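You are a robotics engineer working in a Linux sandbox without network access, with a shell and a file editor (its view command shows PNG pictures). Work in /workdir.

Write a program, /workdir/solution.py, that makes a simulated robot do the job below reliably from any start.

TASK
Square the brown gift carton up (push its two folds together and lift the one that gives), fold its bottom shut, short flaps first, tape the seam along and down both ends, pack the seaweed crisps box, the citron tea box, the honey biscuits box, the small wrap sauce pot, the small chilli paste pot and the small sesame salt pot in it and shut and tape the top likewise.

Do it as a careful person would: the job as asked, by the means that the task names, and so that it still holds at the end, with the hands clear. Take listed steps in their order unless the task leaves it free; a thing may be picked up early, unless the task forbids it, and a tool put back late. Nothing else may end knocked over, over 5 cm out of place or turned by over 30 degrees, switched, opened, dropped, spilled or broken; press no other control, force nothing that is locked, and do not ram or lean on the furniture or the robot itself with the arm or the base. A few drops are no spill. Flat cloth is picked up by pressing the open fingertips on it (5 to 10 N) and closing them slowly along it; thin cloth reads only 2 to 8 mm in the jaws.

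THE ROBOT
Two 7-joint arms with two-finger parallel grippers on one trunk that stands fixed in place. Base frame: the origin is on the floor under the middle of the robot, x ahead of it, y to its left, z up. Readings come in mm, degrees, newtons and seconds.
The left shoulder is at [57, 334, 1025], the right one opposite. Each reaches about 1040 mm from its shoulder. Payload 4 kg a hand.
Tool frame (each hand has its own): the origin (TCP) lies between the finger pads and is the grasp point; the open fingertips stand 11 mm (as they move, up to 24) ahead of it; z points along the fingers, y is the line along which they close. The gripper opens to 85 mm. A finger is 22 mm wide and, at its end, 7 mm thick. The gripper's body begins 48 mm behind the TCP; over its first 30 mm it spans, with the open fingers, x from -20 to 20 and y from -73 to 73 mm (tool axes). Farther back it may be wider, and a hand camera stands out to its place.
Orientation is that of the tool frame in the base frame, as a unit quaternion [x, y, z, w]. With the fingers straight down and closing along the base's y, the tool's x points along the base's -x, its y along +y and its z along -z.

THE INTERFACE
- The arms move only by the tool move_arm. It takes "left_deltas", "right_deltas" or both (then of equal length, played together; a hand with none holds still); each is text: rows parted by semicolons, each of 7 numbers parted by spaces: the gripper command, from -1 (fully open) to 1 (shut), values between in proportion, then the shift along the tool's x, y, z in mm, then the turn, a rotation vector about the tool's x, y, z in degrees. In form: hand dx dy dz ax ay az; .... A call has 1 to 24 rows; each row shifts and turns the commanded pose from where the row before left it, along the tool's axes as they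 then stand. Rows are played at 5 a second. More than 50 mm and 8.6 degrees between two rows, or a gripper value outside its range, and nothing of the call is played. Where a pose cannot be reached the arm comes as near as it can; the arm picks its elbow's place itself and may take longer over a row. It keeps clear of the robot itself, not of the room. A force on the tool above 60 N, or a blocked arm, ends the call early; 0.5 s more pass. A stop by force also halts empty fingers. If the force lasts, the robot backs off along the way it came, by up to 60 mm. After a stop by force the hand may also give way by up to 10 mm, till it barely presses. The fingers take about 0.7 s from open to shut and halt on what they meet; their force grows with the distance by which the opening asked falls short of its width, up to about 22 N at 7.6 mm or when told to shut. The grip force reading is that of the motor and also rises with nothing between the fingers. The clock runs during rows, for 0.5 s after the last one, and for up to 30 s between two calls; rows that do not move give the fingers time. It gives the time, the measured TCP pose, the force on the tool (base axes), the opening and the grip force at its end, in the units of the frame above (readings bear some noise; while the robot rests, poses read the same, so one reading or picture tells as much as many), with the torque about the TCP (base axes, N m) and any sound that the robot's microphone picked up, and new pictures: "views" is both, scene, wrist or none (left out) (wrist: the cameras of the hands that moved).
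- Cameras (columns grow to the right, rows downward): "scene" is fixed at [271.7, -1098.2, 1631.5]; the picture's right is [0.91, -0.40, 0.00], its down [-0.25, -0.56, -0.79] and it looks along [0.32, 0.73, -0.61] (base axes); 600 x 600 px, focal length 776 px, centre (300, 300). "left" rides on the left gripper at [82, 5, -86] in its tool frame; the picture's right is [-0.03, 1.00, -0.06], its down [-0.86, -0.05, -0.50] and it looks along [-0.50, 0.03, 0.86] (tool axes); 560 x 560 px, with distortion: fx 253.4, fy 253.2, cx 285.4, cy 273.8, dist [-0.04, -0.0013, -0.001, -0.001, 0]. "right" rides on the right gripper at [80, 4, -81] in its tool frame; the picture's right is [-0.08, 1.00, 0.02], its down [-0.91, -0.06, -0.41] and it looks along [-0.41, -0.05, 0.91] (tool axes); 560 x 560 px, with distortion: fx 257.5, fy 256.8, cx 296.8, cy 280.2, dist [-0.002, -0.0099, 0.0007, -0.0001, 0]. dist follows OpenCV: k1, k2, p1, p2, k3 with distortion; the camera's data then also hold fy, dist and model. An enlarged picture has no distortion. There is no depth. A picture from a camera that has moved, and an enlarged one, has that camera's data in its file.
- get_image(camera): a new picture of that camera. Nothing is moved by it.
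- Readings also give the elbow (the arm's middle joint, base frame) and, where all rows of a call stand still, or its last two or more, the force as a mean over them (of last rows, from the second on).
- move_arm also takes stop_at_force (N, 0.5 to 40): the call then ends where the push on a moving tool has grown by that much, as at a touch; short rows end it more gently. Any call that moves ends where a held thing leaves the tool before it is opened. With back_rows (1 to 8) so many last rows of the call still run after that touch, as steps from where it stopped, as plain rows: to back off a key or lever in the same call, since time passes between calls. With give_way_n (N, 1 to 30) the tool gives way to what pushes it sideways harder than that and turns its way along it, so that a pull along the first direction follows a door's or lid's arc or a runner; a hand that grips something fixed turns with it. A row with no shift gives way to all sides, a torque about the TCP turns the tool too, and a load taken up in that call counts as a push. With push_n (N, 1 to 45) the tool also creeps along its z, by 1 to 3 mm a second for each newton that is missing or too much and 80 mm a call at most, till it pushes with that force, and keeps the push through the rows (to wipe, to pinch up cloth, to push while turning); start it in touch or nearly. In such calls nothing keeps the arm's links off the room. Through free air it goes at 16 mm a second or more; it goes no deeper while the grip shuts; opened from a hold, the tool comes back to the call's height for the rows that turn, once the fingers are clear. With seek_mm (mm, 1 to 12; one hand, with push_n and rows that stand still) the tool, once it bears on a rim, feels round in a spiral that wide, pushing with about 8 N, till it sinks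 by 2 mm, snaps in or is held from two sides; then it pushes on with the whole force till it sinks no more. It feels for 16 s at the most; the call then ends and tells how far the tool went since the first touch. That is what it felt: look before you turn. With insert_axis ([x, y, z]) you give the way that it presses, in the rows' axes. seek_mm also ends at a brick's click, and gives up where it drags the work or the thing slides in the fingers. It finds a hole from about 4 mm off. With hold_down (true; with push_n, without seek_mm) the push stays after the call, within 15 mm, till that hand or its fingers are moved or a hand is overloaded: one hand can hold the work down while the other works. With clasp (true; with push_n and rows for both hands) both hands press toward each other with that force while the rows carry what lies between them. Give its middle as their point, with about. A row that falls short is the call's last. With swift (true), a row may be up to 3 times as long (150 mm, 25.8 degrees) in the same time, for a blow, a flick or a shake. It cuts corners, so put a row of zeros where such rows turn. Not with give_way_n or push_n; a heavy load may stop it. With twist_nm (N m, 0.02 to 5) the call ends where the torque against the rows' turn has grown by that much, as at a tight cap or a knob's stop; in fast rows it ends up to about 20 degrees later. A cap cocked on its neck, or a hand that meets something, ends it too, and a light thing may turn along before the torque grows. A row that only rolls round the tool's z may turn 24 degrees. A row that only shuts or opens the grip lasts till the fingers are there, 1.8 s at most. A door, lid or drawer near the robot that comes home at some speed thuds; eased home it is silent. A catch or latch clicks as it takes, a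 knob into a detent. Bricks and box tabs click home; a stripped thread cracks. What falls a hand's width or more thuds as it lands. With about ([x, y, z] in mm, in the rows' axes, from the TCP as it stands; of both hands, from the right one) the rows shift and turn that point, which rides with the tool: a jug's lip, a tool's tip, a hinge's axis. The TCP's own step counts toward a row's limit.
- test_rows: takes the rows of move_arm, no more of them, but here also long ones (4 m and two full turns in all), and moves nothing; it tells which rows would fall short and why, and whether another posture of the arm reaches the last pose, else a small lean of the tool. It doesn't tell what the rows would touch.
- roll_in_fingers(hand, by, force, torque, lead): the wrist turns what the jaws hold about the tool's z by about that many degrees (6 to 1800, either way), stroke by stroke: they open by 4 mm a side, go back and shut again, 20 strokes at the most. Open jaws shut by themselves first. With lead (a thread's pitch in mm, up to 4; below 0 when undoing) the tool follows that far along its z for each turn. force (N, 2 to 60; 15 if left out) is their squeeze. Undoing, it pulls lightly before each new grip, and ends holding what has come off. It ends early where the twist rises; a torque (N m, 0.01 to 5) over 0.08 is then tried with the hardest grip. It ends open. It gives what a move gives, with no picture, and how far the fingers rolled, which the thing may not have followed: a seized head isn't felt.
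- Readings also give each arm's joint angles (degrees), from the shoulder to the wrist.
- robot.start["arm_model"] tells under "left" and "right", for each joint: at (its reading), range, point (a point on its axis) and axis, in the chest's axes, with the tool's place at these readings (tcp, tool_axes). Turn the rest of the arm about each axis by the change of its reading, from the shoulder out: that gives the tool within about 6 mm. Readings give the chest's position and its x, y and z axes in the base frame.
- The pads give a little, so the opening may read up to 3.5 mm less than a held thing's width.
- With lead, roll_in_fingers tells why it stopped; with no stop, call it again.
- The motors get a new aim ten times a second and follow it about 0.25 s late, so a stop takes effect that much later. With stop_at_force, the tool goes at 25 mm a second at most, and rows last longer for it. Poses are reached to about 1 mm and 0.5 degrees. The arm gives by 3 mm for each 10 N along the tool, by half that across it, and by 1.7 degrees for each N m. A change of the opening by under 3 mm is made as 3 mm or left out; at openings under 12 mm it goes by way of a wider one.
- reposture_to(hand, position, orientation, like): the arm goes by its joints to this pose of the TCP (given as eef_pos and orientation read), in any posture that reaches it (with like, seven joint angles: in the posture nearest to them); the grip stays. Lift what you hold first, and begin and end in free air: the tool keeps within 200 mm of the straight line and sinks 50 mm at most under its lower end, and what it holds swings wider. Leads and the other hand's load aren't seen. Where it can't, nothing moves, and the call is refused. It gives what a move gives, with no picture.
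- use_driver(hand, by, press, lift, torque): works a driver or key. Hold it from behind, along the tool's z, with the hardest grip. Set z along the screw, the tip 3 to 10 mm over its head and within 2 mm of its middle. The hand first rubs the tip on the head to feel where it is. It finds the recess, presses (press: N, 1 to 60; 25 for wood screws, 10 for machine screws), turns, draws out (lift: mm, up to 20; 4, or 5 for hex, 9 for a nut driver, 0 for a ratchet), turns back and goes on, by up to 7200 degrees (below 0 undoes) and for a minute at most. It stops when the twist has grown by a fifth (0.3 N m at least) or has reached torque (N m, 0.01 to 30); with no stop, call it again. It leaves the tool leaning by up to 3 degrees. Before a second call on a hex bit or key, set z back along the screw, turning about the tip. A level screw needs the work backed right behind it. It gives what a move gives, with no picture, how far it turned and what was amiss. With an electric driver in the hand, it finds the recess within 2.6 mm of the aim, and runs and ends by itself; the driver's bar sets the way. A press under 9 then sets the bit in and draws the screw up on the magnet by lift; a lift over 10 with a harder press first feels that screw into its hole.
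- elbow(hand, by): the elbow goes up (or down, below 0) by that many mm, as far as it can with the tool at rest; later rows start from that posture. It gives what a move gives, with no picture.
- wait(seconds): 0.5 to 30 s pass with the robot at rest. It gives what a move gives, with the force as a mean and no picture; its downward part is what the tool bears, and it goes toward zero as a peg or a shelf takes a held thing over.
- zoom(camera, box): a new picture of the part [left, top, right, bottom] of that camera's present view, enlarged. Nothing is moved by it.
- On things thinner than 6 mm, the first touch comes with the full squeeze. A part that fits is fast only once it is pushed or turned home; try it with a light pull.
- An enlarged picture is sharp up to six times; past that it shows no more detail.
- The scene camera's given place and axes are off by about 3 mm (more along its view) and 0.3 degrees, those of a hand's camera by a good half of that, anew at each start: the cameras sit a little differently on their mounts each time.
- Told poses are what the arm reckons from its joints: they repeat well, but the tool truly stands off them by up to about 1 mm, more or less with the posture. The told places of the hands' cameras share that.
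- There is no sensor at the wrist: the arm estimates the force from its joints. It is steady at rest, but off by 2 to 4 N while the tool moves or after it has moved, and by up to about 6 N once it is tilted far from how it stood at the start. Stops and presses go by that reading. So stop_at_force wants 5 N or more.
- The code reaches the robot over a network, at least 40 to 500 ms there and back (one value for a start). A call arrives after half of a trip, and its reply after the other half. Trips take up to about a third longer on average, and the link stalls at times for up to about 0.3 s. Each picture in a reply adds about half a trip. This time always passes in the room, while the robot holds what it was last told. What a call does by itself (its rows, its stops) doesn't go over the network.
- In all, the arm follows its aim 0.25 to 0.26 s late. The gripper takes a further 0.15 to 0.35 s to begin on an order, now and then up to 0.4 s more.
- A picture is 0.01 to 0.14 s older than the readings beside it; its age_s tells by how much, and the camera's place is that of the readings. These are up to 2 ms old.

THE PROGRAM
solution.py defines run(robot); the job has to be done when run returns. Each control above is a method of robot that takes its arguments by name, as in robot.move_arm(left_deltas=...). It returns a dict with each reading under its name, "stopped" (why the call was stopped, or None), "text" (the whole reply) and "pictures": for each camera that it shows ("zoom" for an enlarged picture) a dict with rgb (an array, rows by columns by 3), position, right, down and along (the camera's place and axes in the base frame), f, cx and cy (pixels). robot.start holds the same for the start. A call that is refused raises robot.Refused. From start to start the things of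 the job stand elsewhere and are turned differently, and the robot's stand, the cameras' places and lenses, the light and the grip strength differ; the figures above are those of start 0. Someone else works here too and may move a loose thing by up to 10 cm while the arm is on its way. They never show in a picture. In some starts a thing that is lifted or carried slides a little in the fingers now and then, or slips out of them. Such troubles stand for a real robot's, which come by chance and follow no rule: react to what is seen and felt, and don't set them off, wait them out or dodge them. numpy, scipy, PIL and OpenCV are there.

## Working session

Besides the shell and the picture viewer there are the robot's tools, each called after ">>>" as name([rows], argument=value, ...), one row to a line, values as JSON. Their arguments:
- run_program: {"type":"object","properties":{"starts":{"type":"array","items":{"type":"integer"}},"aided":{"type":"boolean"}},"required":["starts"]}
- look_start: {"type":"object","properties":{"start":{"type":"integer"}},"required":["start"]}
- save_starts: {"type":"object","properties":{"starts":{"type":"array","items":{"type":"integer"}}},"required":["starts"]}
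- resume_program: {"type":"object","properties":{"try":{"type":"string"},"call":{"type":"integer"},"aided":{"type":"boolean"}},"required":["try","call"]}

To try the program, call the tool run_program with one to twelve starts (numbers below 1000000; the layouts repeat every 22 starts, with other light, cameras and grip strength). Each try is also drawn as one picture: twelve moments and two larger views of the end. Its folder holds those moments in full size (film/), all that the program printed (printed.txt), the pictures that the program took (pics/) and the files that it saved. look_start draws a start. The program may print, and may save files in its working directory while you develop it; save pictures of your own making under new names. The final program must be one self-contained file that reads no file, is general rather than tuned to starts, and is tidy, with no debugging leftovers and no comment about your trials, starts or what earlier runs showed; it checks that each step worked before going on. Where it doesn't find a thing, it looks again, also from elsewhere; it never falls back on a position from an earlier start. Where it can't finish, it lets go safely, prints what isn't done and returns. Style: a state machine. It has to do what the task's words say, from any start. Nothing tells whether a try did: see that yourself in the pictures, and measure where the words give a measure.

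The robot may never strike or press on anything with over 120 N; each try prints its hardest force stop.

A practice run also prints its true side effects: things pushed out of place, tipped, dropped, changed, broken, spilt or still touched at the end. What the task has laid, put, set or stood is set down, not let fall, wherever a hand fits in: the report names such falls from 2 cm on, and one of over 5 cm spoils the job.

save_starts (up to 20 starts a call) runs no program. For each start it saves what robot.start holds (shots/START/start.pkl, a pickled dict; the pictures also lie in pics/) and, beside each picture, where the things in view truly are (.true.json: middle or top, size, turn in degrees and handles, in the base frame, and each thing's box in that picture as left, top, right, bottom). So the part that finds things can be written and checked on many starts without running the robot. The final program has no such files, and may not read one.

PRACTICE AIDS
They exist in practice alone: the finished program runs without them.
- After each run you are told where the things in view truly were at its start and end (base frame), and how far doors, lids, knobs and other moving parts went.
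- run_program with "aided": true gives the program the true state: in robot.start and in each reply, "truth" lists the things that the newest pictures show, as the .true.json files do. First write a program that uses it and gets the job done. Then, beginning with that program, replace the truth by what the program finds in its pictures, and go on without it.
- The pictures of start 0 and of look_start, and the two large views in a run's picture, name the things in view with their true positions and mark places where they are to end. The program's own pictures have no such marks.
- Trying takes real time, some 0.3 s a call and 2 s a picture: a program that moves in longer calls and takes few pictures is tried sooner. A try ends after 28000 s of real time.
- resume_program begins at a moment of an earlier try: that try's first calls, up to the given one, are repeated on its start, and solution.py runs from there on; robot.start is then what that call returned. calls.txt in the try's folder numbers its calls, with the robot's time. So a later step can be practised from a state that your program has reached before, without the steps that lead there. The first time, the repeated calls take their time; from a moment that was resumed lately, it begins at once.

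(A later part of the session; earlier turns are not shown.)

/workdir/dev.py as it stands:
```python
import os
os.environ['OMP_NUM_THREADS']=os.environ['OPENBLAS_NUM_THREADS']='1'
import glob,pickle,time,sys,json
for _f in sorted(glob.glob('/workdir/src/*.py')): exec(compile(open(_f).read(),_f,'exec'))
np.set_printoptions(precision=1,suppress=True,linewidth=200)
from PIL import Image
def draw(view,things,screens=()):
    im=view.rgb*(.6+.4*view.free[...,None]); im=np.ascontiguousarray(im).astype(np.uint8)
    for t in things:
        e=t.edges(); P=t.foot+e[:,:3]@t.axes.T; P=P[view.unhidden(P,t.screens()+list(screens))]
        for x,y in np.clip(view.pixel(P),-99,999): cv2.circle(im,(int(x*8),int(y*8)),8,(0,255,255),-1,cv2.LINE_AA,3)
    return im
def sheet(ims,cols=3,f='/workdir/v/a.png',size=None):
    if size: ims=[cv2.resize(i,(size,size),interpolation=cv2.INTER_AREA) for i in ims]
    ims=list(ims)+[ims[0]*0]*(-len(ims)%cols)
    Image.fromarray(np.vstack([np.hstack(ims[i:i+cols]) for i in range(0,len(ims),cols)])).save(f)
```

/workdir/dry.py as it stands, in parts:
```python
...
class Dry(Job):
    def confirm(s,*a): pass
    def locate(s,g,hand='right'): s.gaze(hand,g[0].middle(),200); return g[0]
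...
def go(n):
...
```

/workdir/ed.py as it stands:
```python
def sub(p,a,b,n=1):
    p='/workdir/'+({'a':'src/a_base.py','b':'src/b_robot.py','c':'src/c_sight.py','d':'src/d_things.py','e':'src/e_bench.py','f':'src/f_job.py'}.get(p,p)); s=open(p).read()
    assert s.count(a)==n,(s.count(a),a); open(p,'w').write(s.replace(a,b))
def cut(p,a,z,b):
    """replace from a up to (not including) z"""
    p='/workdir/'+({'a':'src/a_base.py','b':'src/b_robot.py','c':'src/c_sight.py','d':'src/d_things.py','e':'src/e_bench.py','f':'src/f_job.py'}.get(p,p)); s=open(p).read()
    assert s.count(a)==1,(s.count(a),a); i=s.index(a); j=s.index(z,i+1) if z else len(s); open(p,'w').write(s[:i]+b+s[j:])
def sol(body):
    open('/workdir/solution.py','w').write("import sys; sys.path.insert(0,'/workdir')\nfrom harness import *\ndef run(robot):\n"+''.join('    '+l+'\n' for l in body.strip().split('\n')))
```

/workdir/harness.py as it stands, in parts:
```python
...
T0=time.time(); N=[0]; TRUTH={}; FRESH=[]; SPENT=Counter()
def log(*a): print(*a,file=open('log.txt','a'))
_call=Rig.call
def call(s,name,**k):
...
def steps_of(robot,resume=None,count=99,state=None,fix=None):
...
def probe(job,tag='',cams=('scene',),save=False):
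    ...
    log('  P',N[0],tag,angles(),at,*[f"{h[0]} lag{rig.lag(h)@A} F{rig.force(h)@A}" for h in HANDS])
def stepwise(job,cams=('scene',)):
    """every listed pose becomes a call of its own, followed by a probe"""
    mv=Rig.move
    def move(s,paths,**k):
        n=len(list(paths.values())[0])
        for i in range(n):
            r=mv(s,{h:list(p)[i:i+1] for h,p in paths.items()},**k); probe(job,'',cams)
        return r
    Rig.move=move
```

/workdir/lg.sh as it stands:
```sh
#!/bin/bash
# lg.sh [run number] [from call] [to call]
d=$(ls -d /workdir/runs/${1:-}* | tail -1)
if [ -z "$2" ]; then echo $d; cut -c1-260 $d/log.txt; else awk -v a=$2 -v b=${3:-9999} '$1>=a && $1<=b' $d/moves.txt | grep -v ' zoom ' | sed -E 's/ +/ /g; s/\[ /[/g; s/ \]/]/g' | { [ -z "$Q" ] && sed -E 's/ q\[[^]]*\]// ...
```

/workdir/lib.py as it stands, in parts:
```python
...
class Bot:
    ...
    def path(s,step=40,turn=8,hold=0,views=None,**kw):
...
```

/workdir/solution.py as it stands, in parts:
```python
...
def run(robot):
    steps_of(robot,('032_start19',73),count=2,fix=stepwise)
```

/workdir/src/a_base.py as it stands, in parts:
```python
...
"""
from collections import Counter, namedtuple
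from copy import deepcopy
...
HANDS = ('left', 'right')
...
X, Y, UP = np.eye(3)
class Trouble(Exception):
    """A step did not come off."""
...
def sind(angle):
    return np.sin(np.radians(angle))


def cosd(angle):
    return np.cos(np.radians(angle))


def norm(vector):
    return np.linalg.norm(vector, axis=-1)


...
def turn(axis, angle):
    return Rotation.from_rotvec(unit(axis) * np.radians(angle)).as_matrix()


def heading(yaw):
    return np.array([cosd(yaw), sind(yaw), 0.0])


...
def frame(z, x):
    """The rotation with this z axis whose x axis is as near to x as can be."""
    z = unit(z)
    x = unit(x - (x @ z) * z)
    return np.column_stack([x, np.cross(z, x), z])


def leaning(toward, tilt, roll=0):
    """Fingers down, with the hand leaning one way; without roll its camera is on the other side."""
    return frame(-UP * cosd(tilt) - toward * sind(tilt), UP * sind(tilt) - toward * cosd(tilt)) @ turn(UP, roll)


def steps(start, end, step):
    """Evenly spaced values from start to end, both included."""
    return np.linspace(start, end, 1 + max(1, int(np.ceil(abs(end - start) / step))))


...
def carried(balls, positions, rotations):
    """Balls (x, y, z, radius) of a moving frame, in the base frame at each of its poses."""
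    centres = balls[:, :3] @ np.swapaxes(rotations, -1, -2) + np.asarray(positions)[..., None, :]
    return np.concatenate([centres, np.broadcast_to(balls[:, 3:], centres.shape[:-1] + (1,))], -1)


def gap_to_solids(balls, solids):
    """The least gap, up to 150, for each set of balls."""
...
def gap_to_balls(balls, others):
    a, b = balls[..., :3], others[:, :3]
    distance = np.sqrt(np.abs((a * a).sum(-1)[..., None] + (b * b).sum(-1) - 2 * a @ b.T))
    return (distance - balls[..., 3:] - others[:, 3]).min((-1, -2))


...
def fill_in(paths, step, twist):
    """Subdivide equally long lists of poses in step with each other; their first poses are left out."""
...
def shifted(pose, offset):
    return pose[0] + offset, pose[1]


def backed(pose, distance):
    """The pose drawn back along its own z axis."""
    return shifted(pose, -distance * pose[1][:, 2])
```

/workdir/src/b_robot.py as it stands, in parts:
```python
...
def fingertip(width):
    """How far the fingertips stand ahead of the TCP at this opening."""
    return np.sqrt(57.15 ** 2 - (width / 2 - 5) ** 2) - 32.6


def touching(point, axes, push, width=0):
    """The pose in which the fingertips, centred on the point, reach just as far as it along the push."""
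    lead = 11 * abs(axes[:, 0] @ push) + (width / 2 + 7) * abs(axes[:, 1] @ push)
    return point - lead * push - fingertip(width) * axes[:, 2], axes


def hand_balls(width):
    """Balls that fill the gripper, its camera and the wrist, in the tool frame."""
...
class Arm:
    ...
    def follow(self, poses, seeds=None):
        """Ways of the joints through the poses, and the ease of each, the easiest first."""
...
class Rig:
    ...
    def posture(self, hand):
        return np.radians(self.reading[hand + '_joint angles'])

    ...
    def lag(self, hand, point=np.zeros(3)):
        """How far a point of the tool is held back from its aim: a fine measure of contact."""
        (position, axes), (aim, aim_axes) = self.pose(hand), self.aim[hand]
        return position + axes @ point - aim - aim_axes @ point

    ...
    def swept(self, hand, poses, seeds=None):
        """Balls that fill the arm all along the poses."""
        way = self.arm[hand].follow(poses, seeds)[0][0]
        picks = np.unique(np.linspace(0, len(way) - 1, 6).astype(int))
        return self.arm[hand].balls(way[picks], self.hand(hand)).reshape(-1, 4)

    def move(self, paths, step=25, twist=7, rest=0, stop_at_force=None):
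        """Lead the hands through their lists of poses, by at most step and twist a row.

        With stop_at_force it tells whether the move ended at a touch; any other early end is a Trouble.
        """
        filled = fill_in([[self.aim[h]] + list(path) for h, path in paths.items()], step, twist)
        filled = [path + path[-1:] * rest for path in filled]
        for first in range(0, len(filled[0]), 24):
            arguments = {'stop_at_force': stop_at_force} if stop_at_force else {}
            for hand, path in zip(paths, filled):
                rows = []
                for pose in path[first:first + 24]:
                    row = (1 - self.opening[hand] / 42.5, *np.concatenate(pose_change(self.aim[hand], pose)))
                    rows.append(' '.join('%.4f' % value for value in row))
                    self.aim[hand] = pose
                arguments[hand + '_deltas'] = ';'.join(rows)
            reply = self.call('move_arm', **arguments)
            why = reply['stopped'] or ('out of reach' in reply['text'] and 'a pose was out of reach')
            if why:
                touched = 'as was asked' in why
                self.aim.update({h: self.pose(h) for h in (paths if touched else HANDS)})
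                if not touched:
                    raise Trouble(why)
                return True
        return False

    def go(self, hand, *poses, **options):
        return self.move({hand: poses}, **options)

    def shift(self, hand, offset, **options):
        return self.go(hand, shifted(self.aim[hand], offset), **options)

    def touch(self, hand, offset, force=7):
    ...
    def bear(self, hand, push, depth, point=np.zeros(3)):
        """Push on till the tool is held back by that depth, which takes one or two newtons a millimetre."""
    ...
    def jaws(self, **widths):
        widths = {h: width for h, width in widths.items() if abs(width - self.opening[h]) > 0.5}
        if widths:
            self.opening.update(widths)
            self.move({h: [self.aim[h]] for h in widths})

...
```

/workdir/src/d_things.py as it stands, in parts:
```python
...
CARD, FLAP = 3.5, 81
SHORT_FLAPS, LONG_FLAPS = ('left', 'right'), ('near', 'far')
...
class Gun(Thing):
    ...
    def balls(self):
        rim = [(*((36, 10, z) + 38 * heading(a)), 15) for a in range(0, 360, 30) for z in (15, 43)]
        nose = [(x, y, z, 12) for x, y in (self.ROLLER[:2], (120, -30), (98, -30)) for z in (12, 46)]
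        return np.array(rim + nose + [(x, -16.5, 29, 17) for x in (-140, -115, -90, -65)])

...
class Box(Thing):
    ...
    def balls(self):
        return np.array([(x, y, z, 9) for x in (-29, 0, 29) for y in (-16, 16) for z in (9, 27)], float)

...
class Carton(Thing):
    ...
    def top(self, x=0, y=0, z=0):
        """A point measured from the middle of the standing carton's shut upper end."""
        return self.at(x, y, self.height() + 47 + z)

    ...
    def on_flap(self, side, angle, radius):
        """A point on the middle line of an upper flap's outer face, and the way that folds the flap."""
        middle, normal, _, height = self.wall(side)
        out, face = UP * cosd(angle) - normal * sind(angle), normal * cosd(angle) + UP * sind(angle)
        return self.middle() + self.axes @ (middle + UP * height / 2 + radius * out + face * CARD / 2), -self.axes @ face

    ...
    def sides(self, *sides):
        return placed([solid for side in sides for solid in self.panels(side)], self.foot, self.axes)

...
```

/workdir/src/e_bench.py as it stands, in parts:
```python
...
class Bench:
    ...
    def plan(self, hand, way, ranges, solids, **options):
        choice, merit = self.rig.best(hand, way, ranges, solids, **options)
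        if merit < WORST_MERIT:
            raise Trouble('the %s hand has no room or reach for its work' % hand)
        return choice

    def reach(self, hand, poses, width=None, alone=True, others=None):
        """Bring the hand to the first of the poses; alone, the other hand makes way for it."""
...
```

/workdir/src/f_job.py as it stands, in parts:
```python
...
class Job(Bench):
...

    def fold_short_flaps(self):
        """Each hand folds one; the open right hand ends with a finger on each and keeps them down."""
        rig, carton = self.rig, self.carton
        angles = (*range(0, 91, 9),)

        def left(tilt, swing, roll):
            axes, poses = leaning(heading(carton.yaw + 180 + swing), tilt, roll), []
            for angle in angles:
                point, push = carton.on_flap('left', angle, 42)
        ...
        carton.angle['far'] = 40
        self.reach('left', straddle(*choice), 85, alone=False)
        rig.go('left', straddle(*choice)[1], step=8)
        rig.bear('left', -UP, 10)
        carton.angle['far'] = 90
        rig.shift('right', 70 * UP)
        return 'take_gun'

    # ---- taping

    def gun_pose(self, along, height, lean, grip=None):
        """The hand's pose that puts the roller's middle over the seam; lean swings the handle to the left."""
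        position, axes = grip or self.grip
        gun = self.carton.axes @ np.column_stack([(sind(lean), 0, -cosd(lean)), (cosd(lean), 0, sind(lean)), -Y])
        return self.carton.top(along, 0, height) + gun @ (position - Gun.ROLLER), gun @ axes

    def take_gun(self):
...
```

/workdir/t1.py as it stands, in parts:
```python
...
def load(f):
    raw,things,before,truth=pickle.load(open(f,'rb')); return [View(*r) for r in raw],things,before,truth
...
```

```bash
cd /workdir
python - <<'EOF'
from ed import *
cut('b',"        filled = fill_in([[self.aim[h]] + list(path)","    def go(",'''        filled = fill_in([[self.aim[h]] + list(path) for h, path in paths.items()], step, twist)
        paths = {hand: path + path[-1:] * rest for hand, path in zip(paths, filled)}
        while any(paths.values()):
            arguments = {hand + '_deltas': self.rows(hand, path[:24]) for hand, path in paths.items()}
            reply = self.call('move_arm', **arguments, **({'stop_at_force': stop_at_force} if stop_at_force else {}))
            why, played = reply['stopped'] or ('out of reach' in reply['text'] and 'a pose was out of reach'), 24
            if why:
                touched, aims = 'as was asked' in why, dict(self.aim)
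                self.aim.update({h: self.pose(h) for h in (paths if touched else HANDS)})
                if touched:
                    return True
                if 'held thing' not in why or any(h + ' hand' in why and len(self.load[h]) for h in HANDS):
                    raise Trouble(why)
                # Fingers that only rested on something have lost touch with it, which is no reason to stop.
                played, count = int(re.search(r'\\d+|$', why).group() or 24), max(map(len, paths.values()))
                paths = {hand: paths.get(hand, [aims[hand]] * count) for hand in HANDS}
                played = min(played, count - 1)
            paths = {hand: path[played:] for hand, path in paths.items()}
        return False

    def rows(self, hand, poses):
        """The text that leads the hand's aim through the poses."""
        changes = map(pose_change, [self.aim[hand]] + poses, poses)
        self.aim[hand] = poses[-1]
        return ';'.join(' '.join('%.4f' % value for value in (1 - self.opening[hand] / 42.5, *shift, *spin)) for shift, spin in changes)

''')
sub('a',"from collections import","import re\nfrom collections import")
cut('f',"    def fold_short_flaps","    # ---- taping",'''    def combing(self, side, along, tilt, roll):
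        """Poses in which the open hand folds a flap with one finger, to end astride of it and the opposite one."""
        carton, poses = self.carton, []
        out = -carton.on_flap(side, 0, 0)[1]
        crease = np.cross(UP, out)
        axes = leaning(-crease, tilt, roll)
        corner = axes @ (-11 * np.clip(axes[2, 0] * 99, -1, 1), 0, fingertip(85)) + 42.5 * out
        last = 64 if side in SHORT_FLAPS else 39
        for angle in range(0, 91, 10):
            radius = np.interp(angle, (0, 70), (62, last))
            poses.append((carton.on_flap(side, angle, radius)[0] + along * crease - corner, axes))
        return [shifted(poses[0], 90 * UP + 20 * out), shifted(poses[0], 20 * out)] + poses

    def fold_short_flaps(self):
        """Each hand folds one, so that the pushes cancel; the right hand then keeps both down."""
        rig, carton = self.rig, self.carton

        def poking(tilt, swing, roll):
            axes, poses = leaning(heading(carton.yaw + 180 + swing), tilt, roll), []
            for angle in range(0, 91, 10):
                point, push = carton.on_flap('left', angle, np.interp(angle, (40, 90), (62, 42)))
                poses.append(touching(point + 15 * carton.axes[:, 1], axes, push))
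            return [shifted(poses[0], 70 * UP - 70 * carton.axes[:, 0]), shifted(poses[0], -16 * carton.axes[:, 0])] + poses

        solids = self.solids(carton) + carton.sides(*LONG_FLAPS)
        right = self.plan('right', self.combing, (('right',), (15,), (8, 15, 2), (0, 180)), solids, width=85)
        self.reach('right', self.combing(*right), 85)
        left = self.plan('left', poking, ((62, 70, 54), (0, 12, 24), (0, 180, 90, 270)), solids + carton.sides('left')[:1],
                         others=rig.swept('right', self.combing(*right)[-2:], rig.posture('right')))
        self.reach('left', poking(*left), 0, alone=False)
        self.confirm(carton, *HANDS)
        paths = {'left': poking(*left), 'right': self.combing(*right)}
        rig.move({hand: paths[hand][1:2] for hand in HANDS})
        rig.move({hand: paths[hand][2:8] for hand in HANDS}, step=9)
        for hand in HANDS:
            rig.go(hand, *paths[hand][8:], shifted(paths[hand][-1], -3 * UP), step=9)
        carton.angle.update(left=90, right=90)
        rig.shift('left', 50 * UP - 90 * carton.axes[:, 0])
        return 'fold_long_flaps'

    def fold_long_flaps(self):
        """The left hand turns the near one in and holds the carton by it, while the right hand folds the far one."""
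        rig, carton = self.rig, self.carton

        def pinching(lean, roll):
            poses, right = [], carton.axes[:, 0]
            for angle in steps(carton.angle['near'], 62, 8):
                point, push = carton.on_flap('near', angle, 62)
                up = np.cross(right, push)
                poses.append((point + push * CARD / 2 - 100 * right, frame(right * sind(lean) - up * cosd(lean), up) @ turn(UP, roll)))
            return [backed(poses[0], 75)] + poses + [shifted(poses[-1], -45 * right), shifted(poses[-1], 40 * UP - 80 * right)]

        def straddling(tilt, swing, roll):
            pose = touching(carton.top(-72), leaning(heading(carton.yaw + 180 + swing), tilt, roll), -UP, 85)
            return [shifted(pose, 60 * UP), shifted(pose, 3 * UP)]

        left = self.plan('left', pinching, ((70, 78, 60, 86, 50), (0, 180)), self.solids(carton), others=rig.balls('right'))
        self.reach('left', pinching(*left), 40, alone=False)
        self.confirm(carton, *HANDS)
        rig.go('left', pinching(*left)[1], step=15)
        rig.jaws(left=0)
        rig.go('left', *pinching(*left)[2:-2], twist=4)
        carton.angle['near'] = 60
        rig.go('right', backed(rig.aim['right'], 120))
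        ranges = ('far',), (0, -20), (10, 20, 30, 0, -10), (0, 180)
        right = self.plan('right', self.combing, ranges, self.solids(carton), width=85, others=rig.balls('left'))
        self.reach('right', self.combing(*right), alone=False)
        rig.go('right', *self.combing(*right)[1:-3], step=9)
        rig.jaws(left=14)
        rig.go('left', *pinching(*left)[-2:], step=12)
        rig.go('right', *self.combing(*right)[-3:], step=6)
        rig.bear('right', -UP, 10)
        carton.angle.update(near=90, far=90)
        ranges = (42, 50, 34, 58), (0, 12, 24), (0, 180)
        left = self.plan('left', straddling, ranges, self.solids(carton), width=85, others=rig.balls('right'))
        self.reach('left', straddling(*left), 85, alone=False)
        rig.go('left', straddling(*left)[1], step=12)
        rig.bear('left', -UP, 10)
        rig.shift('right', 70 * UP)
        return 'take_gun'

''')
sub('harness.py',"def stepwise(job,cams=('scene',)):\n","def stepwise(job,cams=('scene',),every=3):\n")
sub('harness.py',"""        for i in range(n):
            r=mv(s,{h:list(p)[i:i+1] for h,p in paths.items()},**k); probe(job,'',cams)""","""        for i in range(0,n,every):
            r=mv(s,{h:list(p)[i:i+every] for h,p in paths.items()},**k)
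            if max(norm(s.lag(h)) for h in HANDS)>1.6: probe(job,[x.lineno for x in traceback.extract_stack() if 'f_job' in x.filename][-1],cams)""")
sub('harness.py',"def log(*a): print(*a,file=open('log.txt','a'))","def log(*a): print(re.sub(r'(?<=\\[) +| +(?=\\])|(?<=\\S ) +','',' '.join(map(str,a))),file=open('log.txt','a'))")
sol("steps_of(robot,('032_start19',73),count=2,fix=stepwise)")
EOF
python dry.py 19 5 take_gun
```

```text
multiprocessing.pool.RemoteTraceback: 
"""
Traceback (most recent call last):
  File "/workdir/dry.py", line 52, in go
    nxt=getattr(j,state)()
  File "/workdir/src/f_job.py", line 125, in open_up
    self.confirm(flat, *HANDS, rise=True)
    ~~~~~~~~~~~~^^^^^^^^^^^^^^^^^^^^^^^^^
TypeError: Dry.confirm() got an unexpected keyword argument 'rise'
"""

The above exception was the direct cause of the following exception:

Traceback (most recent call last):
  File "/workdir/dry.py", line 67, in <module>
    Pool(2).map(go,[int(a) for a in sys.argv[1:]] or range(22),1)
    ~~~~~~~~~~~^^^^^^^^^^^^^^^^^^^^^^^^^^^^^^^^^^^^^^^^^^^^^^^^^^
TypeError: Dry.confirm() got an unexpected keyword argument 'rise'
```

```bash
cd /workdir && sed -i 's/def confirm(s,\*a): pass/def confirm(s,*a,**k): pass/' dry.py && python dry.py 19 5 take_gun 2>&1 | tail -5
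```

```text
5 5s {'move': 34, 'repo': 18} [ 662.7 -147.5] -85 square_up: r.push(44,)=-27 | fold_shor: l.pokingNone=-inf TROUBLE the left hand has no room or reach for its work @['fold_short_flaps262', 'plan49']
19 8s {'repo': 18, 'move': 37} [ 635.  -250.6] -95 make_room: [0. 0.] 10 | fold_shor: l.pokingNone=-inf TROUBLE the left hand has no room or reach for its work @['fold_short_flaps262', 'plan49']
```

>>> resume_program(try="032_start19", call=73, aided=true)

```text
start 19: the program ran to its end; ended at 191 s after 2 calls; force stops 0; side effects: none; picture: runs/034_start19/film.png
truly, at the start (base frame, mm): brown gift carton middle [670.0, -205.0, 732.0], turned -111.0 degrees; seaweed crisps box middle [623.0, 172.0, 752.0], turned 11.0 degrees; brown gift carton inside top [633.0, -190.0, 814.0], turned -111.0 degrees; citron tea box middle [643.0, 3.0, 752.0], turned -6.0 degrees; honey biscuits box middle [629.0, 98.0, 752.0], turned 166.0 degrees; small wrap sauce pot middle [702.0, 169.0, 752.0], turned -91.0 degrees; small chilli paste pot middle [706.0, 86.0, 752.0], turned -53.0 degrees; small sesame salt pot middle [735.0, 21.0, 752.0], turned 173.0 degrees; brown gift carton front bottom flap middle [590.0, -174.0, 732.0], turned to 0.0 degrees (shut 90.0, open 0.0); brown gift carton left bottom flap middle [602.0, -152.0, 739.0], turned to 0.0 degrees (shut 90.0, open 0.0); brown gift carton back bottom flap middle [532.0, -323.0, 742.0], turned to 0.0 degrees (shut 90.0, open 0.0); brown gift carton right bottom flap middle [527.0, -348.0, 735.0], turned to -0.0 degrees (shut 90.0, open 0.0); brown gift carton left wall middle [679.0, -181.0, 739.0], turned to 2.0 degrees (shut 90.0, open 0.0); brown gift carton back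 wall middle [613.0, -354.0, 742.0], turned to 178.0 degrees (shut 90.0, open 0.0); brown gift carton left top flap middle [756.0, -211.0, 739.0], turned to 0.0 degrees (shut 90.0, open 0.0); brown gift carton front top flap middle [751.0, -236.0, 732.0], turned to 0.0 degrees (shut 90.0, open 0.0)
truly, at the end (base frame, mm): brown gift carton middle [568.0, -237.0, 857.0], turned -88.0 degrees; seaweed crisps box middle [623.0, 172.0, 752.0], turned 11.0 degrees; brown gift carton inside top [650.0, -235.0, 897.0], turned -88.0 degrees; citron tea box middle [643.0, 3.0, 752.0], turned -6.0 degrees; honey biscuits box middle [629.0, 98.0, 752.0], turned 166.0 degrees; small wrap sauce pot middle [702.0, 169.0, 752.0], turned -91.0 degrees; small chilli paste pot middle [706.0, 86.0, 752.0], turned -53.0 degrees; small sesame salt pot middle [735.0, 21.0, 752.0], turned 173.0 degrees; brown gift carton right bottom flap middle [653.0, -343.0, 939.0], turned to 1.0 degrees (shut 90.0, open 0.0); brown gift carton back bottom flap middle [732.0, -236.0, 943.0], turned to 0.0 degrees (shut 90.0, open 0.0); brown gift carton front bottom flap middle [568.0, -237.0, 943.0], turned to -0.0 degrees (shut 90.0, open 0.0); brown gift carton right wall middle [653.0, -343.0, 857.0], turned to 88.5 degrees (shut 90.0, open 0.0); brown gift carton back wall middle [732.0, -236.0, 857.0], turned to 91.5 degrees (shut 90.0, open 0.0); brown gift carton left bottom flap middle [647.0, -130.0, 939.0], turned to 0.0 degrees (shut 90.0, open 0.0); brown gift carton left wall middle [647.0, -130.0, 857.0], turned to 88.5 degrees (shut 90.0, open 0.0); brown gift carton right top flap middle [653.0, -343.0, 775.0], turned to 0.0 degrees (shut 90.0, open 0.0)
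truly, parts that move: brown gift carton front bottom flap turns from 90 (shut) to 0 (open) degrees: 0 at the start, 0 to 0 on the way, -0 at the end; brown gift carton left bottom flap turns from 90 (shut) to 0 (open) degrees: 0 at the start, 0 to 0 on the way, 0 at the end; brown gift carton back bottom flap turns from 90 (shut) to 0 (open) degrees: 0 at the start, 0 to 0 on the way, 0 at the end; brown gift carton right bottom flap turns from 90 (shut) to 0 (open) degrees: -0 at the start, -0 to 1 on the way, 1 at the end; brown gift carton left wall turns from 90 (shut) to 0 (open) degrees: 2 at the start, 2 to 88.5 on the way, 88.5 at the end; brown gift carton back wall turns from 90 (shut) to 0 (open) degrees: 178 at the start, 91.5 to 178 on the way, 91.5 at the end; brown gift carton left top flap turns from 90 (shut) to 0 (open) degrees: 0 at the start, 0 to 0 on the way, -0 at the end; brown gift carton front top flap turns from 90 (shut) to 0 (open) degrees: 0 at the start, 0 to 0.5 on the way, 0.5 at the end
```

```bash
cd /workdir && ./lg.sh
```

```text
/workdir/runs/034_start19
73 FOLD_SHORT_FLAPS t=182 real=0
FAILED 75 Trouble('the left hand has no room or reach for its work') ['fold_short_flaps:262', 'plan:49']
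{'reposture_to': 5}
```

```bash
cd /workdir && cat > why.py <<'EOF'
# why.py layout wayname [nth]: list the options of a plan in the dry run
import sys
from dry import *
import dry
n,name=int(sys.argv[1]),sys.argv[2]; nth=[int(sys.argv[3]) if sys.argv[3:] else 1]
_b=Rig.best
def best(s,hand,way,ranges,solids,width=0,wanted=12,others=None,fussy=2):
    if way.__name__==name:
        nth[0]-=1
        if not nth[0]:
            arm=s.arm[hand]; balls=np.vstack([hand_balls(width),s.load[hand]]); R=[]
            for c in product(*ranges):
                P=way(*c); sw=carried(balls,*map(np.array,zip(*P[:1]+fill_in([P],15,10)[0])))
                G=np.array([gap_to_solids(sw[:,:,None],[x]) for x in solids]); i=np.unravel_index(G.argmin(),G.shape)
                o=''; go=999
                if others is not None:
                    d=norm(sw[:,:,None,:3]-others[:,:3])-sw[:,:,3:]-others[:,3]; go=d.min(); k=np.unravel_index(d.argmin(),d.shape); o='other %.0f step%d ball%s r%.0f'%(go,k[0],balls[k[1]],others[k[2],3])
                st=max(map(arm.stretch,P)); w,e=arm.follow(P) if st<0 else ([np.zeros((1,7))],[-99])
                ag=max(min(ee,gap_to_balls(arm.balls(ww[::2],NO_BALLS),others).min()-15) for ww,ee in zip(w,e)) if others is not None else e[0]
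                R.append((min(G.min(),go-10,ag,-st),'%s st%.0f ease%.0f/%.0f solid%d %.0f step%d/%d ball%s %s'%(c,st,e[0],ag,i[0],G.min(),i[1],len(sw),balls[i[2]],o)))
            for r in sorted(R,reverse=True)[:8]: print(re.sub(' +',' ',r[1]))
            raise SystemExit
    return _b(s,hand,way,ranges,solids,width,wanted,others,fussy)
Rig.best=best
go(n)
EOF
python why.py 19 poking
```

```text
(70, 24, 180) st-188 ease30/30 solid30 3 step16/18 ball[ -7. -55. -63. 8.] other -2 step13 ball[-7.5 3.5 20.8 3.5] r8
(70, 24, 0) st-188 ease30/30 solid30 3 step16/18 ball[ 7. 55. -63. 8.] other -2 step13 ball[ 7.5 -3.5 20.8 3.5] r8
(70, 24, 90) st-187 ease30/30 solid35 -4 step17/18 ball[ 7. 25. -25.7 8. ] other -2 step13 ball[-7.5 -3.5 20.8 3.5] r8
(70, 24, 270) st-187 ease30/30 solid35 -4 step17/18 ball[ -7. -25. -25.7 8. ] other -2 step13 ball[ 7.5 3.5 20.8 3.5] r8
(70, 12, 180) st-134 ease30/30 solid35 14 step17/18 ball[ 4.5 6.5 -7.7 6.5] other -3 step13 ball[-7.5 3.5 20.8 3.5] r8
(70, 12, 0) st-134 ease30/30 solid35 14 step17/18 ball[-4.5 -6.5 -7.7 6.5] other -3 step13 ball[ 7.5 -3.5 20.8 3.5] r8
(62, 24, 90) st-171 ease30/30 solid35 2 step17/18 ball[ 7. 25. -25.7 8. ] other -3 step13 ball[-7.5 -3.5 20.8 3.5] r8
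(62, 24, 270) st-171 ease30/30 solid35 2 step17/18 ball[ -7. -25. -25.7 8. ] other -3 step13 ball[ 7.5 3.5 20.8 3.5] r8
```

```bash
cd /workdir && python - <<'EOF'
from ed import *
sub('f',"rig.swept('right', self.combing(*right)[-2:], rig.posture('right'))","rig.swept('right', self.combing(*right)[:7], rig.posture('right'))")
EOF
python dry.py 19 5 take_gun 2>&1 | tail -5
```

```text
5 6s {'move': 45, 'repo': 20} [ 662.7 -147.5] -85 square_up: r.push(44,)=-27 | fold_shor: armgap 12[23, 25, 270] | fold_long: r.combingNone=-inf TROUBLE the right hand has no room or reach for its work @['fold_long_flaps300', 'plan49']
19 9s {'repo': 24, 'move': 55} [ 635.  -250.6] -95 make_room: [0. 0.] 10 | fold_shor: armgap 12[23, 25, 270]
```

```bash
cd /workdir && python why.py 5 combing 2
```

```text
('far', 0, 30, 180) st17 ease-99/-99 solid0 150 step0/19 ball[-7.5 46. 7. 3.5] other 69 step15 ball[-7.5 46. 7. 3.5] r4
('far', 0, 30, 0) st17 ease-99/-99 solid0 150 step0/19 ball[-7.5 46. 7. 3.5] other 69 step15 ball[ 7.5 -46. 7. 3.5] r4
('far', 0, 20, 180) st26 ease-99/-99 solid0 150 step0/18 ball[-7.5 46. 7. 3.5] other 67 step14 ball[-7.5 46. 7. 3.5] r4
('far', 0, 20, 0) st26 ease-99/-99 solid0 150 step0/18 ball[-7.5 46. 7. 3.5] other 67 step14 ball[ 7.5 -46. 7. 3.5] r4
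('far', 0, 10, 180) st36 ease-99/-99 solid0 150 step0/19 ball[-7.5 46. 7. 3.5] other 66 step14 ball[-7.5 46. 7. 3.5] r4
('far', 0, 10, 0) st36 ease-99/-99 solid0 150 step0/19 ball[-7.5 46. 7. 3.5] other 64 step18 ball[ 85. 0. -101. 22.] r8
('far', 0, 0, 180) st44 ease-99/-99 solid0 150 step0/18 ball[-7.5 46. 7. 3.5] other 74 step17 ball[-41. 8. -94. 13.] r4
('far', 0, 0, 0) st44 ease-99/-99 solid0 150 step0/18 ball[-7.5 46. 7. 3.5] other 47 step17 ball[ 85. 0. -101. 22.] r8
```

>>> resume_program(try="032_start19", call=73, aided=true)

```text
start 19: the program ran to its end; ended at 227 s after 38 calls; force stops 0; side effects: gift carton front bottom is still touched; picture: runs/035_start19/film.png
truly, at the start (base frame, mm): brown gift carton middle [670.0, -205.0, 732.0], turned -111.0 degrees; seaweed crisps box middle [623.0, 172.0, 752.0], turned 11.0 degrees; brown gift carton inside top [633.0, -190.0, 814.0], turned -111.0 degrees; citron tea box middle [643.0, 3.0, 752.0], turned -6.0 degrees; honey biscuits box middle [629.0, 98.0, 752.0], turned 166.0 degrees; small wrap sauce pot middle [702.0, 169.0, 752.0], turned -91.0 degrees; small chilli paste pot middle [706.0, 86.0, 752.0], turned -53.0 degrees; small sesame salt pot middle [735.0, 21.0, 752.0], turned 173.0 degrees; brown gift carton front bottom flap middle [590.0, -174.0, 732.0], turned to 0.0 degrees (shut 90.0, open 0.0); brown gift carton left bottom flap middle [602.0, -152.0, 739.0], turned to 0.0 degrees (shut 90.0, open 0.0); brown gift carton back bottom flap middle [532.0, -323.0, 742.0], turned to 0.0 degrees (shut 90.0, open 0.0); brown gift carton right bottom flap middle [527.0, -348.0, 735.0], turned to -0.0 degrees (shut 90.0, open 0.0); brown gift carton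 left wall middle [679.0, -181.0, 739.0], turned to 2.0 degrees (shut 90.0, open 0.0); brown gift carton back wall middle [613.0, -354.0, 742.0], turned to 178.0 degrees (shut 90.0, open 0.0); brown gift carton left top flap middle [756.0, -211.0, 739.0], turned to 0.0 degrees (shut 90.0, open 0.0); brown gift carton front top flap middle [751.0, -236.0, 732.0], turned to 0.0 degrees (shut 90.0, open 0.0)
truly, at the end (base frame, mm): brown gift carton middle [572.0, -234.0, 857.0], turned -89.0 degrees; seaweed crisps box middle [623.0, 172.0, 752.0], turned 11.0 degrees; brown gift carton inside top [653.0, -231.0, 897.0], turned -89.0 degrees; citron tea box middle [643.0, 3.0, 752.0], turned -6.0 degrees; honey biscuits box middle [629.0, 98.0, 752.0], turned 166.0 degrees; small wrap sauce pot middle [702.0, 169.0, 752.0], turned -91.0 degrees; small chilli paste pot middle [706.0, 86.0, 752.0], turned -53.0 degrees; small sesame salt pot middle [735.0, 21.0, 752.0], turned 173.0 degrees; brown gift carton left bottom flap middle [651.0, -167.0, 900.0], turned to 88.8 degrees (shut 90.0, open 0.0); brown gift carton left wall middle [651.0, -127.0, 857.0], turned to 88.4 degrees (shut 90.0, open 0.0); brown gift carton front bottom flap middle [607.0, -232.0, 922.0], turned to 61.6 degrees (shut 90.0, open 0.0); brown gift carton back bottom flap middle [735.0, -234.0, 944.0], turned to 0.0 degrees (shut 90.0, open 0.0); brown gift carton right bottom flap middle [656.0, -300.0, 901.0], turned to 87.1 degrees (shut 90.0, open 0.0); brown gift carton left top flap middle [651.0, -127.0, 775.0], turned to -0.0 degrees (shut 90.0, open 0.0); brown gift carton back wall middle [735.0, -234.0, 857.0], turned to 91.6 degrees (shut 90.0, open 0.0); brown gift carton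 front top flap middle [572.0, -234.0, 771.0], turned to 0.3 degrees (shut 90.0, open 0.0)
truly, parts that move: brown gift carton front bottom flap turns from 90 (shut) to 0 (open) degrees: 0 at the start, 0 to 61.6 on the way, 61.6 at the end; brown gift carton left bottom flap turns from 90 (shut) to 0 (open) degrees: 0 at the start, 0 to 91.8 on the way, 88.8 at the end; brown gift carton back bottom flap turns from 90 (shut) to 0 (open) degrees: 0 at the start, 0 to 0 on the way, 0 at the end; brown gift carton right bottom flap turns from 90 (shut) to 0 (open) degrees: -0 at the start, -0 to 91.9 on the way, 87.1 at the end; brown gift carton left wall turns from 90 (shut) to 0 (open) degrees: 2 at the start, 2 to 88.6 on the way, 88.4 at the end; brown gift carton back wall turns from 90 (shut) to 0 (open) degrees: 178 at the start, 91.4 to 178 on the way, 91.6 at the end; brown gift carton left top flap turns from 90 (shut) to 0 (open) degrees: 0 at the start, 0 to 0 on the way, -0 at the end; brown gift carton front top flap turns from 90 (shut) to 0 (open) degrees: 0 at the start, 0 to 0.5 on the way, 0.3 at the end
```

```bash
cd /workdir && ./lg.sh
```

```text
/workdir/runs/035_start19
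73 FOLD_SHORT_FLAPS t=182 real=0
   79 confirm carton [650.3 -238.3 729.4] -88.6 s=0.29 l=-2 r=2 c=88 err [0.3 -1.8 -1.6] lw=88.5 rw=88.5
  P 82 268 lb=19.1 rb=15.1 lw=88.2 rw=88.2 [-7.1 -82.1 127.6] y-1 [0.9 80.7 127.6] l lag[-3.5 0.5 -0.1] F[-5.9 -0.1 -0.7] r lag[2.6 0.2 0.9] F[4.7 -0.6 0.8]
  P 84 268 lb=45.6 rb=47.1 lw=88.5 rw=88.5 [-5.1 -82.2 127.6] y-1 [1.9 81.6 127.6] l lag[-1.8 0.7 4.5] F[-4.9 1. 4.5] r lag[2. 0.1 1.5] F[4.7 0.9 1.7]
  P 86 270 lb=73.9 rb=47.2 lw=88.6 rw=88.6 [-6.1 -83.2 127.6] y-1 [0.9 80.7 127.6] l lag[2.3 -1.6 6.2] F[-0.1 1.1 5.4] r lag[1.1 0.1 1.6] F[4. 1.2 1.3]
  P 88 270 lb=87.5 rb=47 lw=88.5 rw=88.5 [-7.1 -83.1 127.6] y-1 [-1.1 80.8 127.6] l lag[3.4 -2. 5.9] F[1.4 0.5 5.7] r lag[-0.4 -0.1 1.7] F[3.2 1.1 2.2]
  P 90 270 lb=88.5 rb=77.9 lw=88.2 rw=88.2 [-8.1 -83.1 127.6] y-1 [-1.1 80.8 127.6] l lag[3. -2.2 5.2] F[0.1 0.2 4.2] r lag[-1.1 0.6 3.2] F[0.1 0.3 4.6]
  P 92 270 lb=91.8 rb=91.3 lw=88.2 rw=88.2 [-8.1 -83.1 127.6] y-1 [-1.1 80.8 127.6] l lag[2.1 -2.2 2.8] F[0.4 -0.1 4.] r lag[-1.1 0.5 3.6] F[-0.4 1.9 2.5]
  P 94 272 lb=91.3 rb=91.3 lw=88.2 rw=88.2 [-8.1 -83.1 127.6] y-1 [-1.1 80.8 127.6] l lag[-0.7 -0.4 0.8] F[0.1 0.3 -0.7] r lag[-1.2 0.5 3.8] F[-0.2 1.7 3.1]
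94 FOLD_LONG_FLAPS t=211 real=33
  P 96 292 lb=91.4 rb=91.5 lw=88.2 rw=88.2 [-8.1 -83.1 127.6] y-1 [-1.1 80.8 127.6] l lag[0.2 0. -0.1] F[0.3 0.5 0.2] r lag[-1.4 0.5 3.6] F[-0.3 1.4 3.7]
   99 confirm carton [650.9 -234.9 729.4] -88.9 s=0.33 l=90 r=90 c=88 err [0.4 -0.4 -1.6] lb=91.6 rb=91.8 lw=88.2 rw=88.2
  P 101 294 lb=91.7 rb=91.9 lw=88.2 rw=88.2 [-5.1 -83. 127.6] y-1 [0.4 80.9 127.6] l lag[-0.3 -0.2 -0.5] F[-2.2 1. -0.3] r lag[-1.5 0.5 3.3] F[-0.7 1.7 3.1]
  P 103 295 lb=91.8 rb=91.9 lw=88.2 rw=88.2 [-5. -82. 127.6] y-1 [0.4 80.9 127.6] l lag[-0.4 -0.2 -0.1] F[-2.6 -0.2 0.] r lag[-1.4 0.6 3.2] F[-0.2 2.3 2.8]
  P 105 296 fb=22.7 lb=91.7 rb=91.8 lw=88.3 rw=88.3 [-5. -81. 127.6] y-1 [0.4 81.9 127.6] l lag[-0.7 -0.4 0.5] F[-2.8 -1.6 2.] r lag[-1.5 1.4 3.3] F[0.2 3.3 1.8]
  P 107 296 fb=45.9 lb=91.6 rb=91.7 lw=88.4 rw=88.4 [-5. -81. 127.6] y-1 [0.4 81.9 127.6] l lag[-0.4 -0.7 1.] F[-0.9 -0.9 3.1] r lag[-1.6 1.3 3.3] F[-0. 2.8 2.1]
  P 109 296 fb=61.6 lb=91.6 rb=91.7 lw=88.4 rw=88.4 [-6. -81. 127.6] y-1 [0.4 82.9 127.6] l lag[-0.6 -0.4 1.1] F[-0.1 -1.4 2.1] r lag[-1.6 1.4 3.3] F[-0.1 2.8 2.1]
  P 111 298 fb=61.6 lb=88.8 rb=87.1 lw=88.4 [-5. -79. 127.6] y-1 [-0.6 84. 127.6] l lag[-0.8 0.4 1.3] F[0.1 -0.1 3.5] r lag[0. -0.3 0.1] F[1. 2. -1.2]
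FAILED 111 Trouble('the right hand has no room or reach for its work') ['fold_long_flaps:300', 'plan:49']
{'reposture_to': 11, 'move_arm': 33, 'zoom': 3, 'get_image': 9}
```

```bash
cd /workdir && python - <<'EOF'
from ed import *
cut('f',"        def straddling(","    # ---- taping",'''        def hooking(along, tilt, swing, roll):
            axes, poses = leaning(heading(carton.yaw - 90 + swing), tilt, roll), []
            for angle in range(0, 91, 10):
                edge, push = carton.on_flap('far', angle, FLAP)[0], carton.on_flap('far', max(angle, tilt), 0)[1]
                poses.append(touching(edge + 14 * np.cross(right, push) + along * right, axes, push))
            return [shifted(poses[0], 45 * UP + 12 * away), shifted(poses[0], 12 * away)] + poses

        pinch = self.plan('left', pinching, ((70, 78, 60, 86, 50), (0, 180)), self.solids(carton), others=rig.balls('right'))
        self.reach('left', pinching(*pinch), 40, alone=False)
        self.confirm(carton, *HANDS)
        rig.go('left', pinching(*pinch)[1], step=15)
        rig.jaws(left=0)
        rig.go('left', *pinching(*pinch)[2:-2], twist=4)
        carton.angle['near'] = 60
        rig.go('right', backed(rig.aim['right'], 120))
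        ranges = (-30, 0), (25, 35, 45), (0, 25, -25), (0, 180)
        hook = self.plan('right', hooking, ranges, self.solids(carton) + carton.sides('near'), others=rig.balls('left'))
        self.reach('right', hooking(*hook), 0, alone=False)
        rig.go('right', *hooking(*hook)[1:], hooking(15, *hook[1:])[-1], step=9)
        rig.bear('right', -UP, 8)
        rig.jaws(left=14)
        rig.go('left', *pinching(*pinch)[-2:], step=12)
        carton.angle.update(near=30, far=90)
        ranges = ('near',), (-62,), (42, 50, 34, 58), (180, 0)
        comb = self.plan('left', self.combing, ranges, self.solids(carton), width=85, others=rig.balls('right'))
        self.reach('left', self.combing(*comb), 85, alone=False)
        rig.go('left', *self.combing(*comb)[1:], step=9)
        rig.bear('left', -UP, 10)
        carton.angle['near'] = 90
        rig.go('right', backed(rig.aim['right'], 70))
        return 'take_gun'

''')
sub('f','''        rig, carton = self.rig, self.carton

        def pinching(lean, roll):
            poses, right = [], carton.axes[:, 0]
''','''        rig, carton = self.rig, self.carton
        right, away, _ = carton.axes.T

        def pinching(lean, roll):
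            poses = []
''')
sub('f',"""        for angle in range(0, 91, 10):
            radius = np.interp""","""        for angle in steps(carton.angle[side], 90, 10.5):
            radius = np.interp""")
sub('f',"""            for angle in range(0, 91, 10):
                point, push = carton.on_flap('left'""","""            for angle in np.linspace(carton.angle['left'], 90, 10):
                point, push = carton.on_flap('left'""")
sub('f',"steps(carton.angle[side], 90, 10.5)","np.linspace(carton.angle[side], 90, 10)")
sol("steps_of(robot,('035_start19',94),count=1,fix=stepwise)")
EOF
python dry.py 19 5 take_gun 2>&1 | tail -5
```

```text
5 6s {'move': 53, 'repo': 25} [ 662.7 -147.5] -85 square_up: r.push(44,)=-27 | fold_shor: armgap 12[23, 25, 270] | fold_long: r.hooking(-30,25,0,0)=-41
19 8s {'repo': 25, 'move': 56} [ 635.  -250.6] -95 make_room: [0. 0.] 10 | fold_shor: armgap 12[23, 25, 270] | fold_long: r.hooking(-30,25,0,0)=-41
```

```bash
cd /workdir && python - <<'EOF'
from ed import *
sub('f',"""                poses.append(touching(edge + 14 * np.cross(right, push) + along * right, axes, push))""",
"""                below = np.interp(angle, (30, 90), (14, 42)) * np.cross(right, push)
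                poses.append(touching(edge + below + along * right, axes, push))""")
EOF
python dry.py 19 5 take_gun 2>&1 | tail -5
```

```text
5 6s {'move': 53, 'repo': 25} [ 662.7 -147.5] -85 square_up: r.push(44,)=-27 | fold_shor: armgap 12[23, 25, 270] | fold_long: l.combing('near',-62,58,180)=-20 armgap 15[0, 37, 315]
19 8s {'repo': 25, 'move': 56} [ 635.  -250.6] -95 make_room: [0. 0.] 10 | fold_shor: armgap 12[23, 25, 270] | fold_long: l.combing('near',-62,58,180)=-20 armgap 15[0, 37, 315]
```

>>> resume_program(try="035_start19", call=94, aided=true)

```text
start 19: the program ran to its end; ended at 272 s after 58 calls; force stops 0; side effects: gift carton back bottom is still touched; gift carton front bottom is still touched; picture: runs/036_start19/film.png
truly, at the start (base frame, mm): brown gift carton middle [670.0, -205.0, 732.0], turned -111.0 degrees; seaweed crisps box middle [623.0, 172.0, 752.0], turned 11.0 degrees; brown gift carton inside top [633.0, -190.0, 814.0], turned -111.0 degrees; citron tea box middle [643.0, 3.0, 752.0], turned -6.0 degrees; honey biscuits box middle [629.0, 98.0, 752.0], turned 166.0 degrees; small wrap sauce pot middle [702.0, 169.0, 752.0], turned -91.0 degrees; small chilli paste pot middle [706.0, 86.0, 752.0], turned -53.0 degrees; small sesame salt pot middle [735.0, 21.0, 752.0], turned 173.0 degrees; brown gift carton front bottom flap middle [590.0, -174.0, 732.0], turned to 0.0 degrees (shut 90.0, open 0.0); brown gift carton left bottom flap middle [602.0, -152.0, 739.0], turned to 0.0 degrees (shut 90.0, open 0.0); brown gift carton back bottom flap middle [532.0, -323.0, 742.0], turned to 0.0 degrees (shut 90.0, open 0.0); brown gift carton right bottom flap middle [527.0, -348.0, 735.0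], turned to -0.0 degrees (shut 90.0, open 0.0); brown gift carton left wall middle [679.0, -181.0, 739.0], turned to 2.0 degrees (shut 90.0, open 0.0); brown gift carton back wall middle [613.0, -354.0, 742.0], turned to 178.0 degrees (shut 90.0, open 0.0); brown gift carton left top flap middle [756.0, -211.0, 739.0], turned to 0.0 degrees (shut 90.0, open 0.0); brown gift carton front top flap middle [751.0, -236.0, 732.0], turned to 0.0 degrees (shut 90.0, open 0.0)
truly, at the end (base frame, mm): brown gift carton middle [572.0, -233.0, 857.0], turned -88.0 degrees; seaweed crisps box middle [623.0, 172.0, 752.0], turned 11.0 degrees; brown gift carton inside top [654.0, -231.0, 897.0], turned -88.0 degrees; citron tea box middle [643.0, 3.0, 752.0], turned -6.0 degrees; honey biscuits box middle [629.0, 98.0, 752.0], turned 166.0 degrees; small wrap sauce pot middle [702.0, 169.0, 752.0], turned -91.0 degrees; small chilli paste pot middle [706.0, 86.0, 752.0], turned -53.0 degrees; small sesame salt pot middle [735.0, 21.0, 752.0], turned 173.0 degrees; brown gift carton left bottom flap middle [650.0, -168.0, 899.0], turned to 89.7 degrees (shut 90.0, open 0.0); brown gift carton front bottom flap middle [613.0, -232.0, 903.0], turned to 90.0 degrees (shut 90.0, open 0.0); brown gift carton left wall middle [651.0, -127.0, 857.0], turned to 87.6 degrees (shut 90.0, open 0.0); brown gift carton back bottom flap middle [695.0, -236.0, 903.0], turned to 89.9 degrees (shut 90.0, open 0.0); brown gift carton right bottom flap middle [658.0, -300.0, 899.0], turned to 89.7 degrees (shut 90.0, open 0.0); brown gift carton back wall middle [736.0, -234.0, 857.0], turned to 92.4 degrees (shut 90.0, open 0.0); brown gift carton left top flap middle [651.0, -127.0, 775.0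], turned to -0.0 degrees (shut 90.0, open 0.0); brown gift carton right wall middle [658.0, -341.0, 857.0], turned to 87.6 degrees (shut 90.0, open 0.0)
truly, parts that move: brown gift carton front bottom flap turns from 90 (shut) to 0 (open) degrees: 0 at the start, -0.1 to 90 on the way, 90 at the end; brown gift carton left bottom flap turns from 90 (shut) to 0 (open) degrees: 0 at the start, 0 to 91.8 on the way, 89.7 at the end; brown gift carton back bottom flap turns from 90 (shut) to 0 (open) degrees: 0 at the start, 0 to 90 on the way, 89.9 at the end; brown gift carton right bottom flap turns from 90 (shut) to 0 (open) degrees: -0 at the start, -0 to 91.9 on the way, 89.7 at the end; brown gift carton left wall turns from 90 (shut) to 0 (open) degrees: 2 at the start, 2 to 88.6 on the way, 87.6 at the end; brown gift carton back wall turns from 90 (shut) to 0 (open) degrees: 178 at the start, 91.4 to 178 on the way, 92.4 at the end; brown gift carton left top flap turns from 90 (shut) to 0 (open) degrees: 0 at the start, 0 to 0 on the way, -0 at the end; brown gift carton front top flap turns from 90 (shut) to 0 (open) degrees: 0 at the start, 0 to 0.7 on the way, 0.7 at the end
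```

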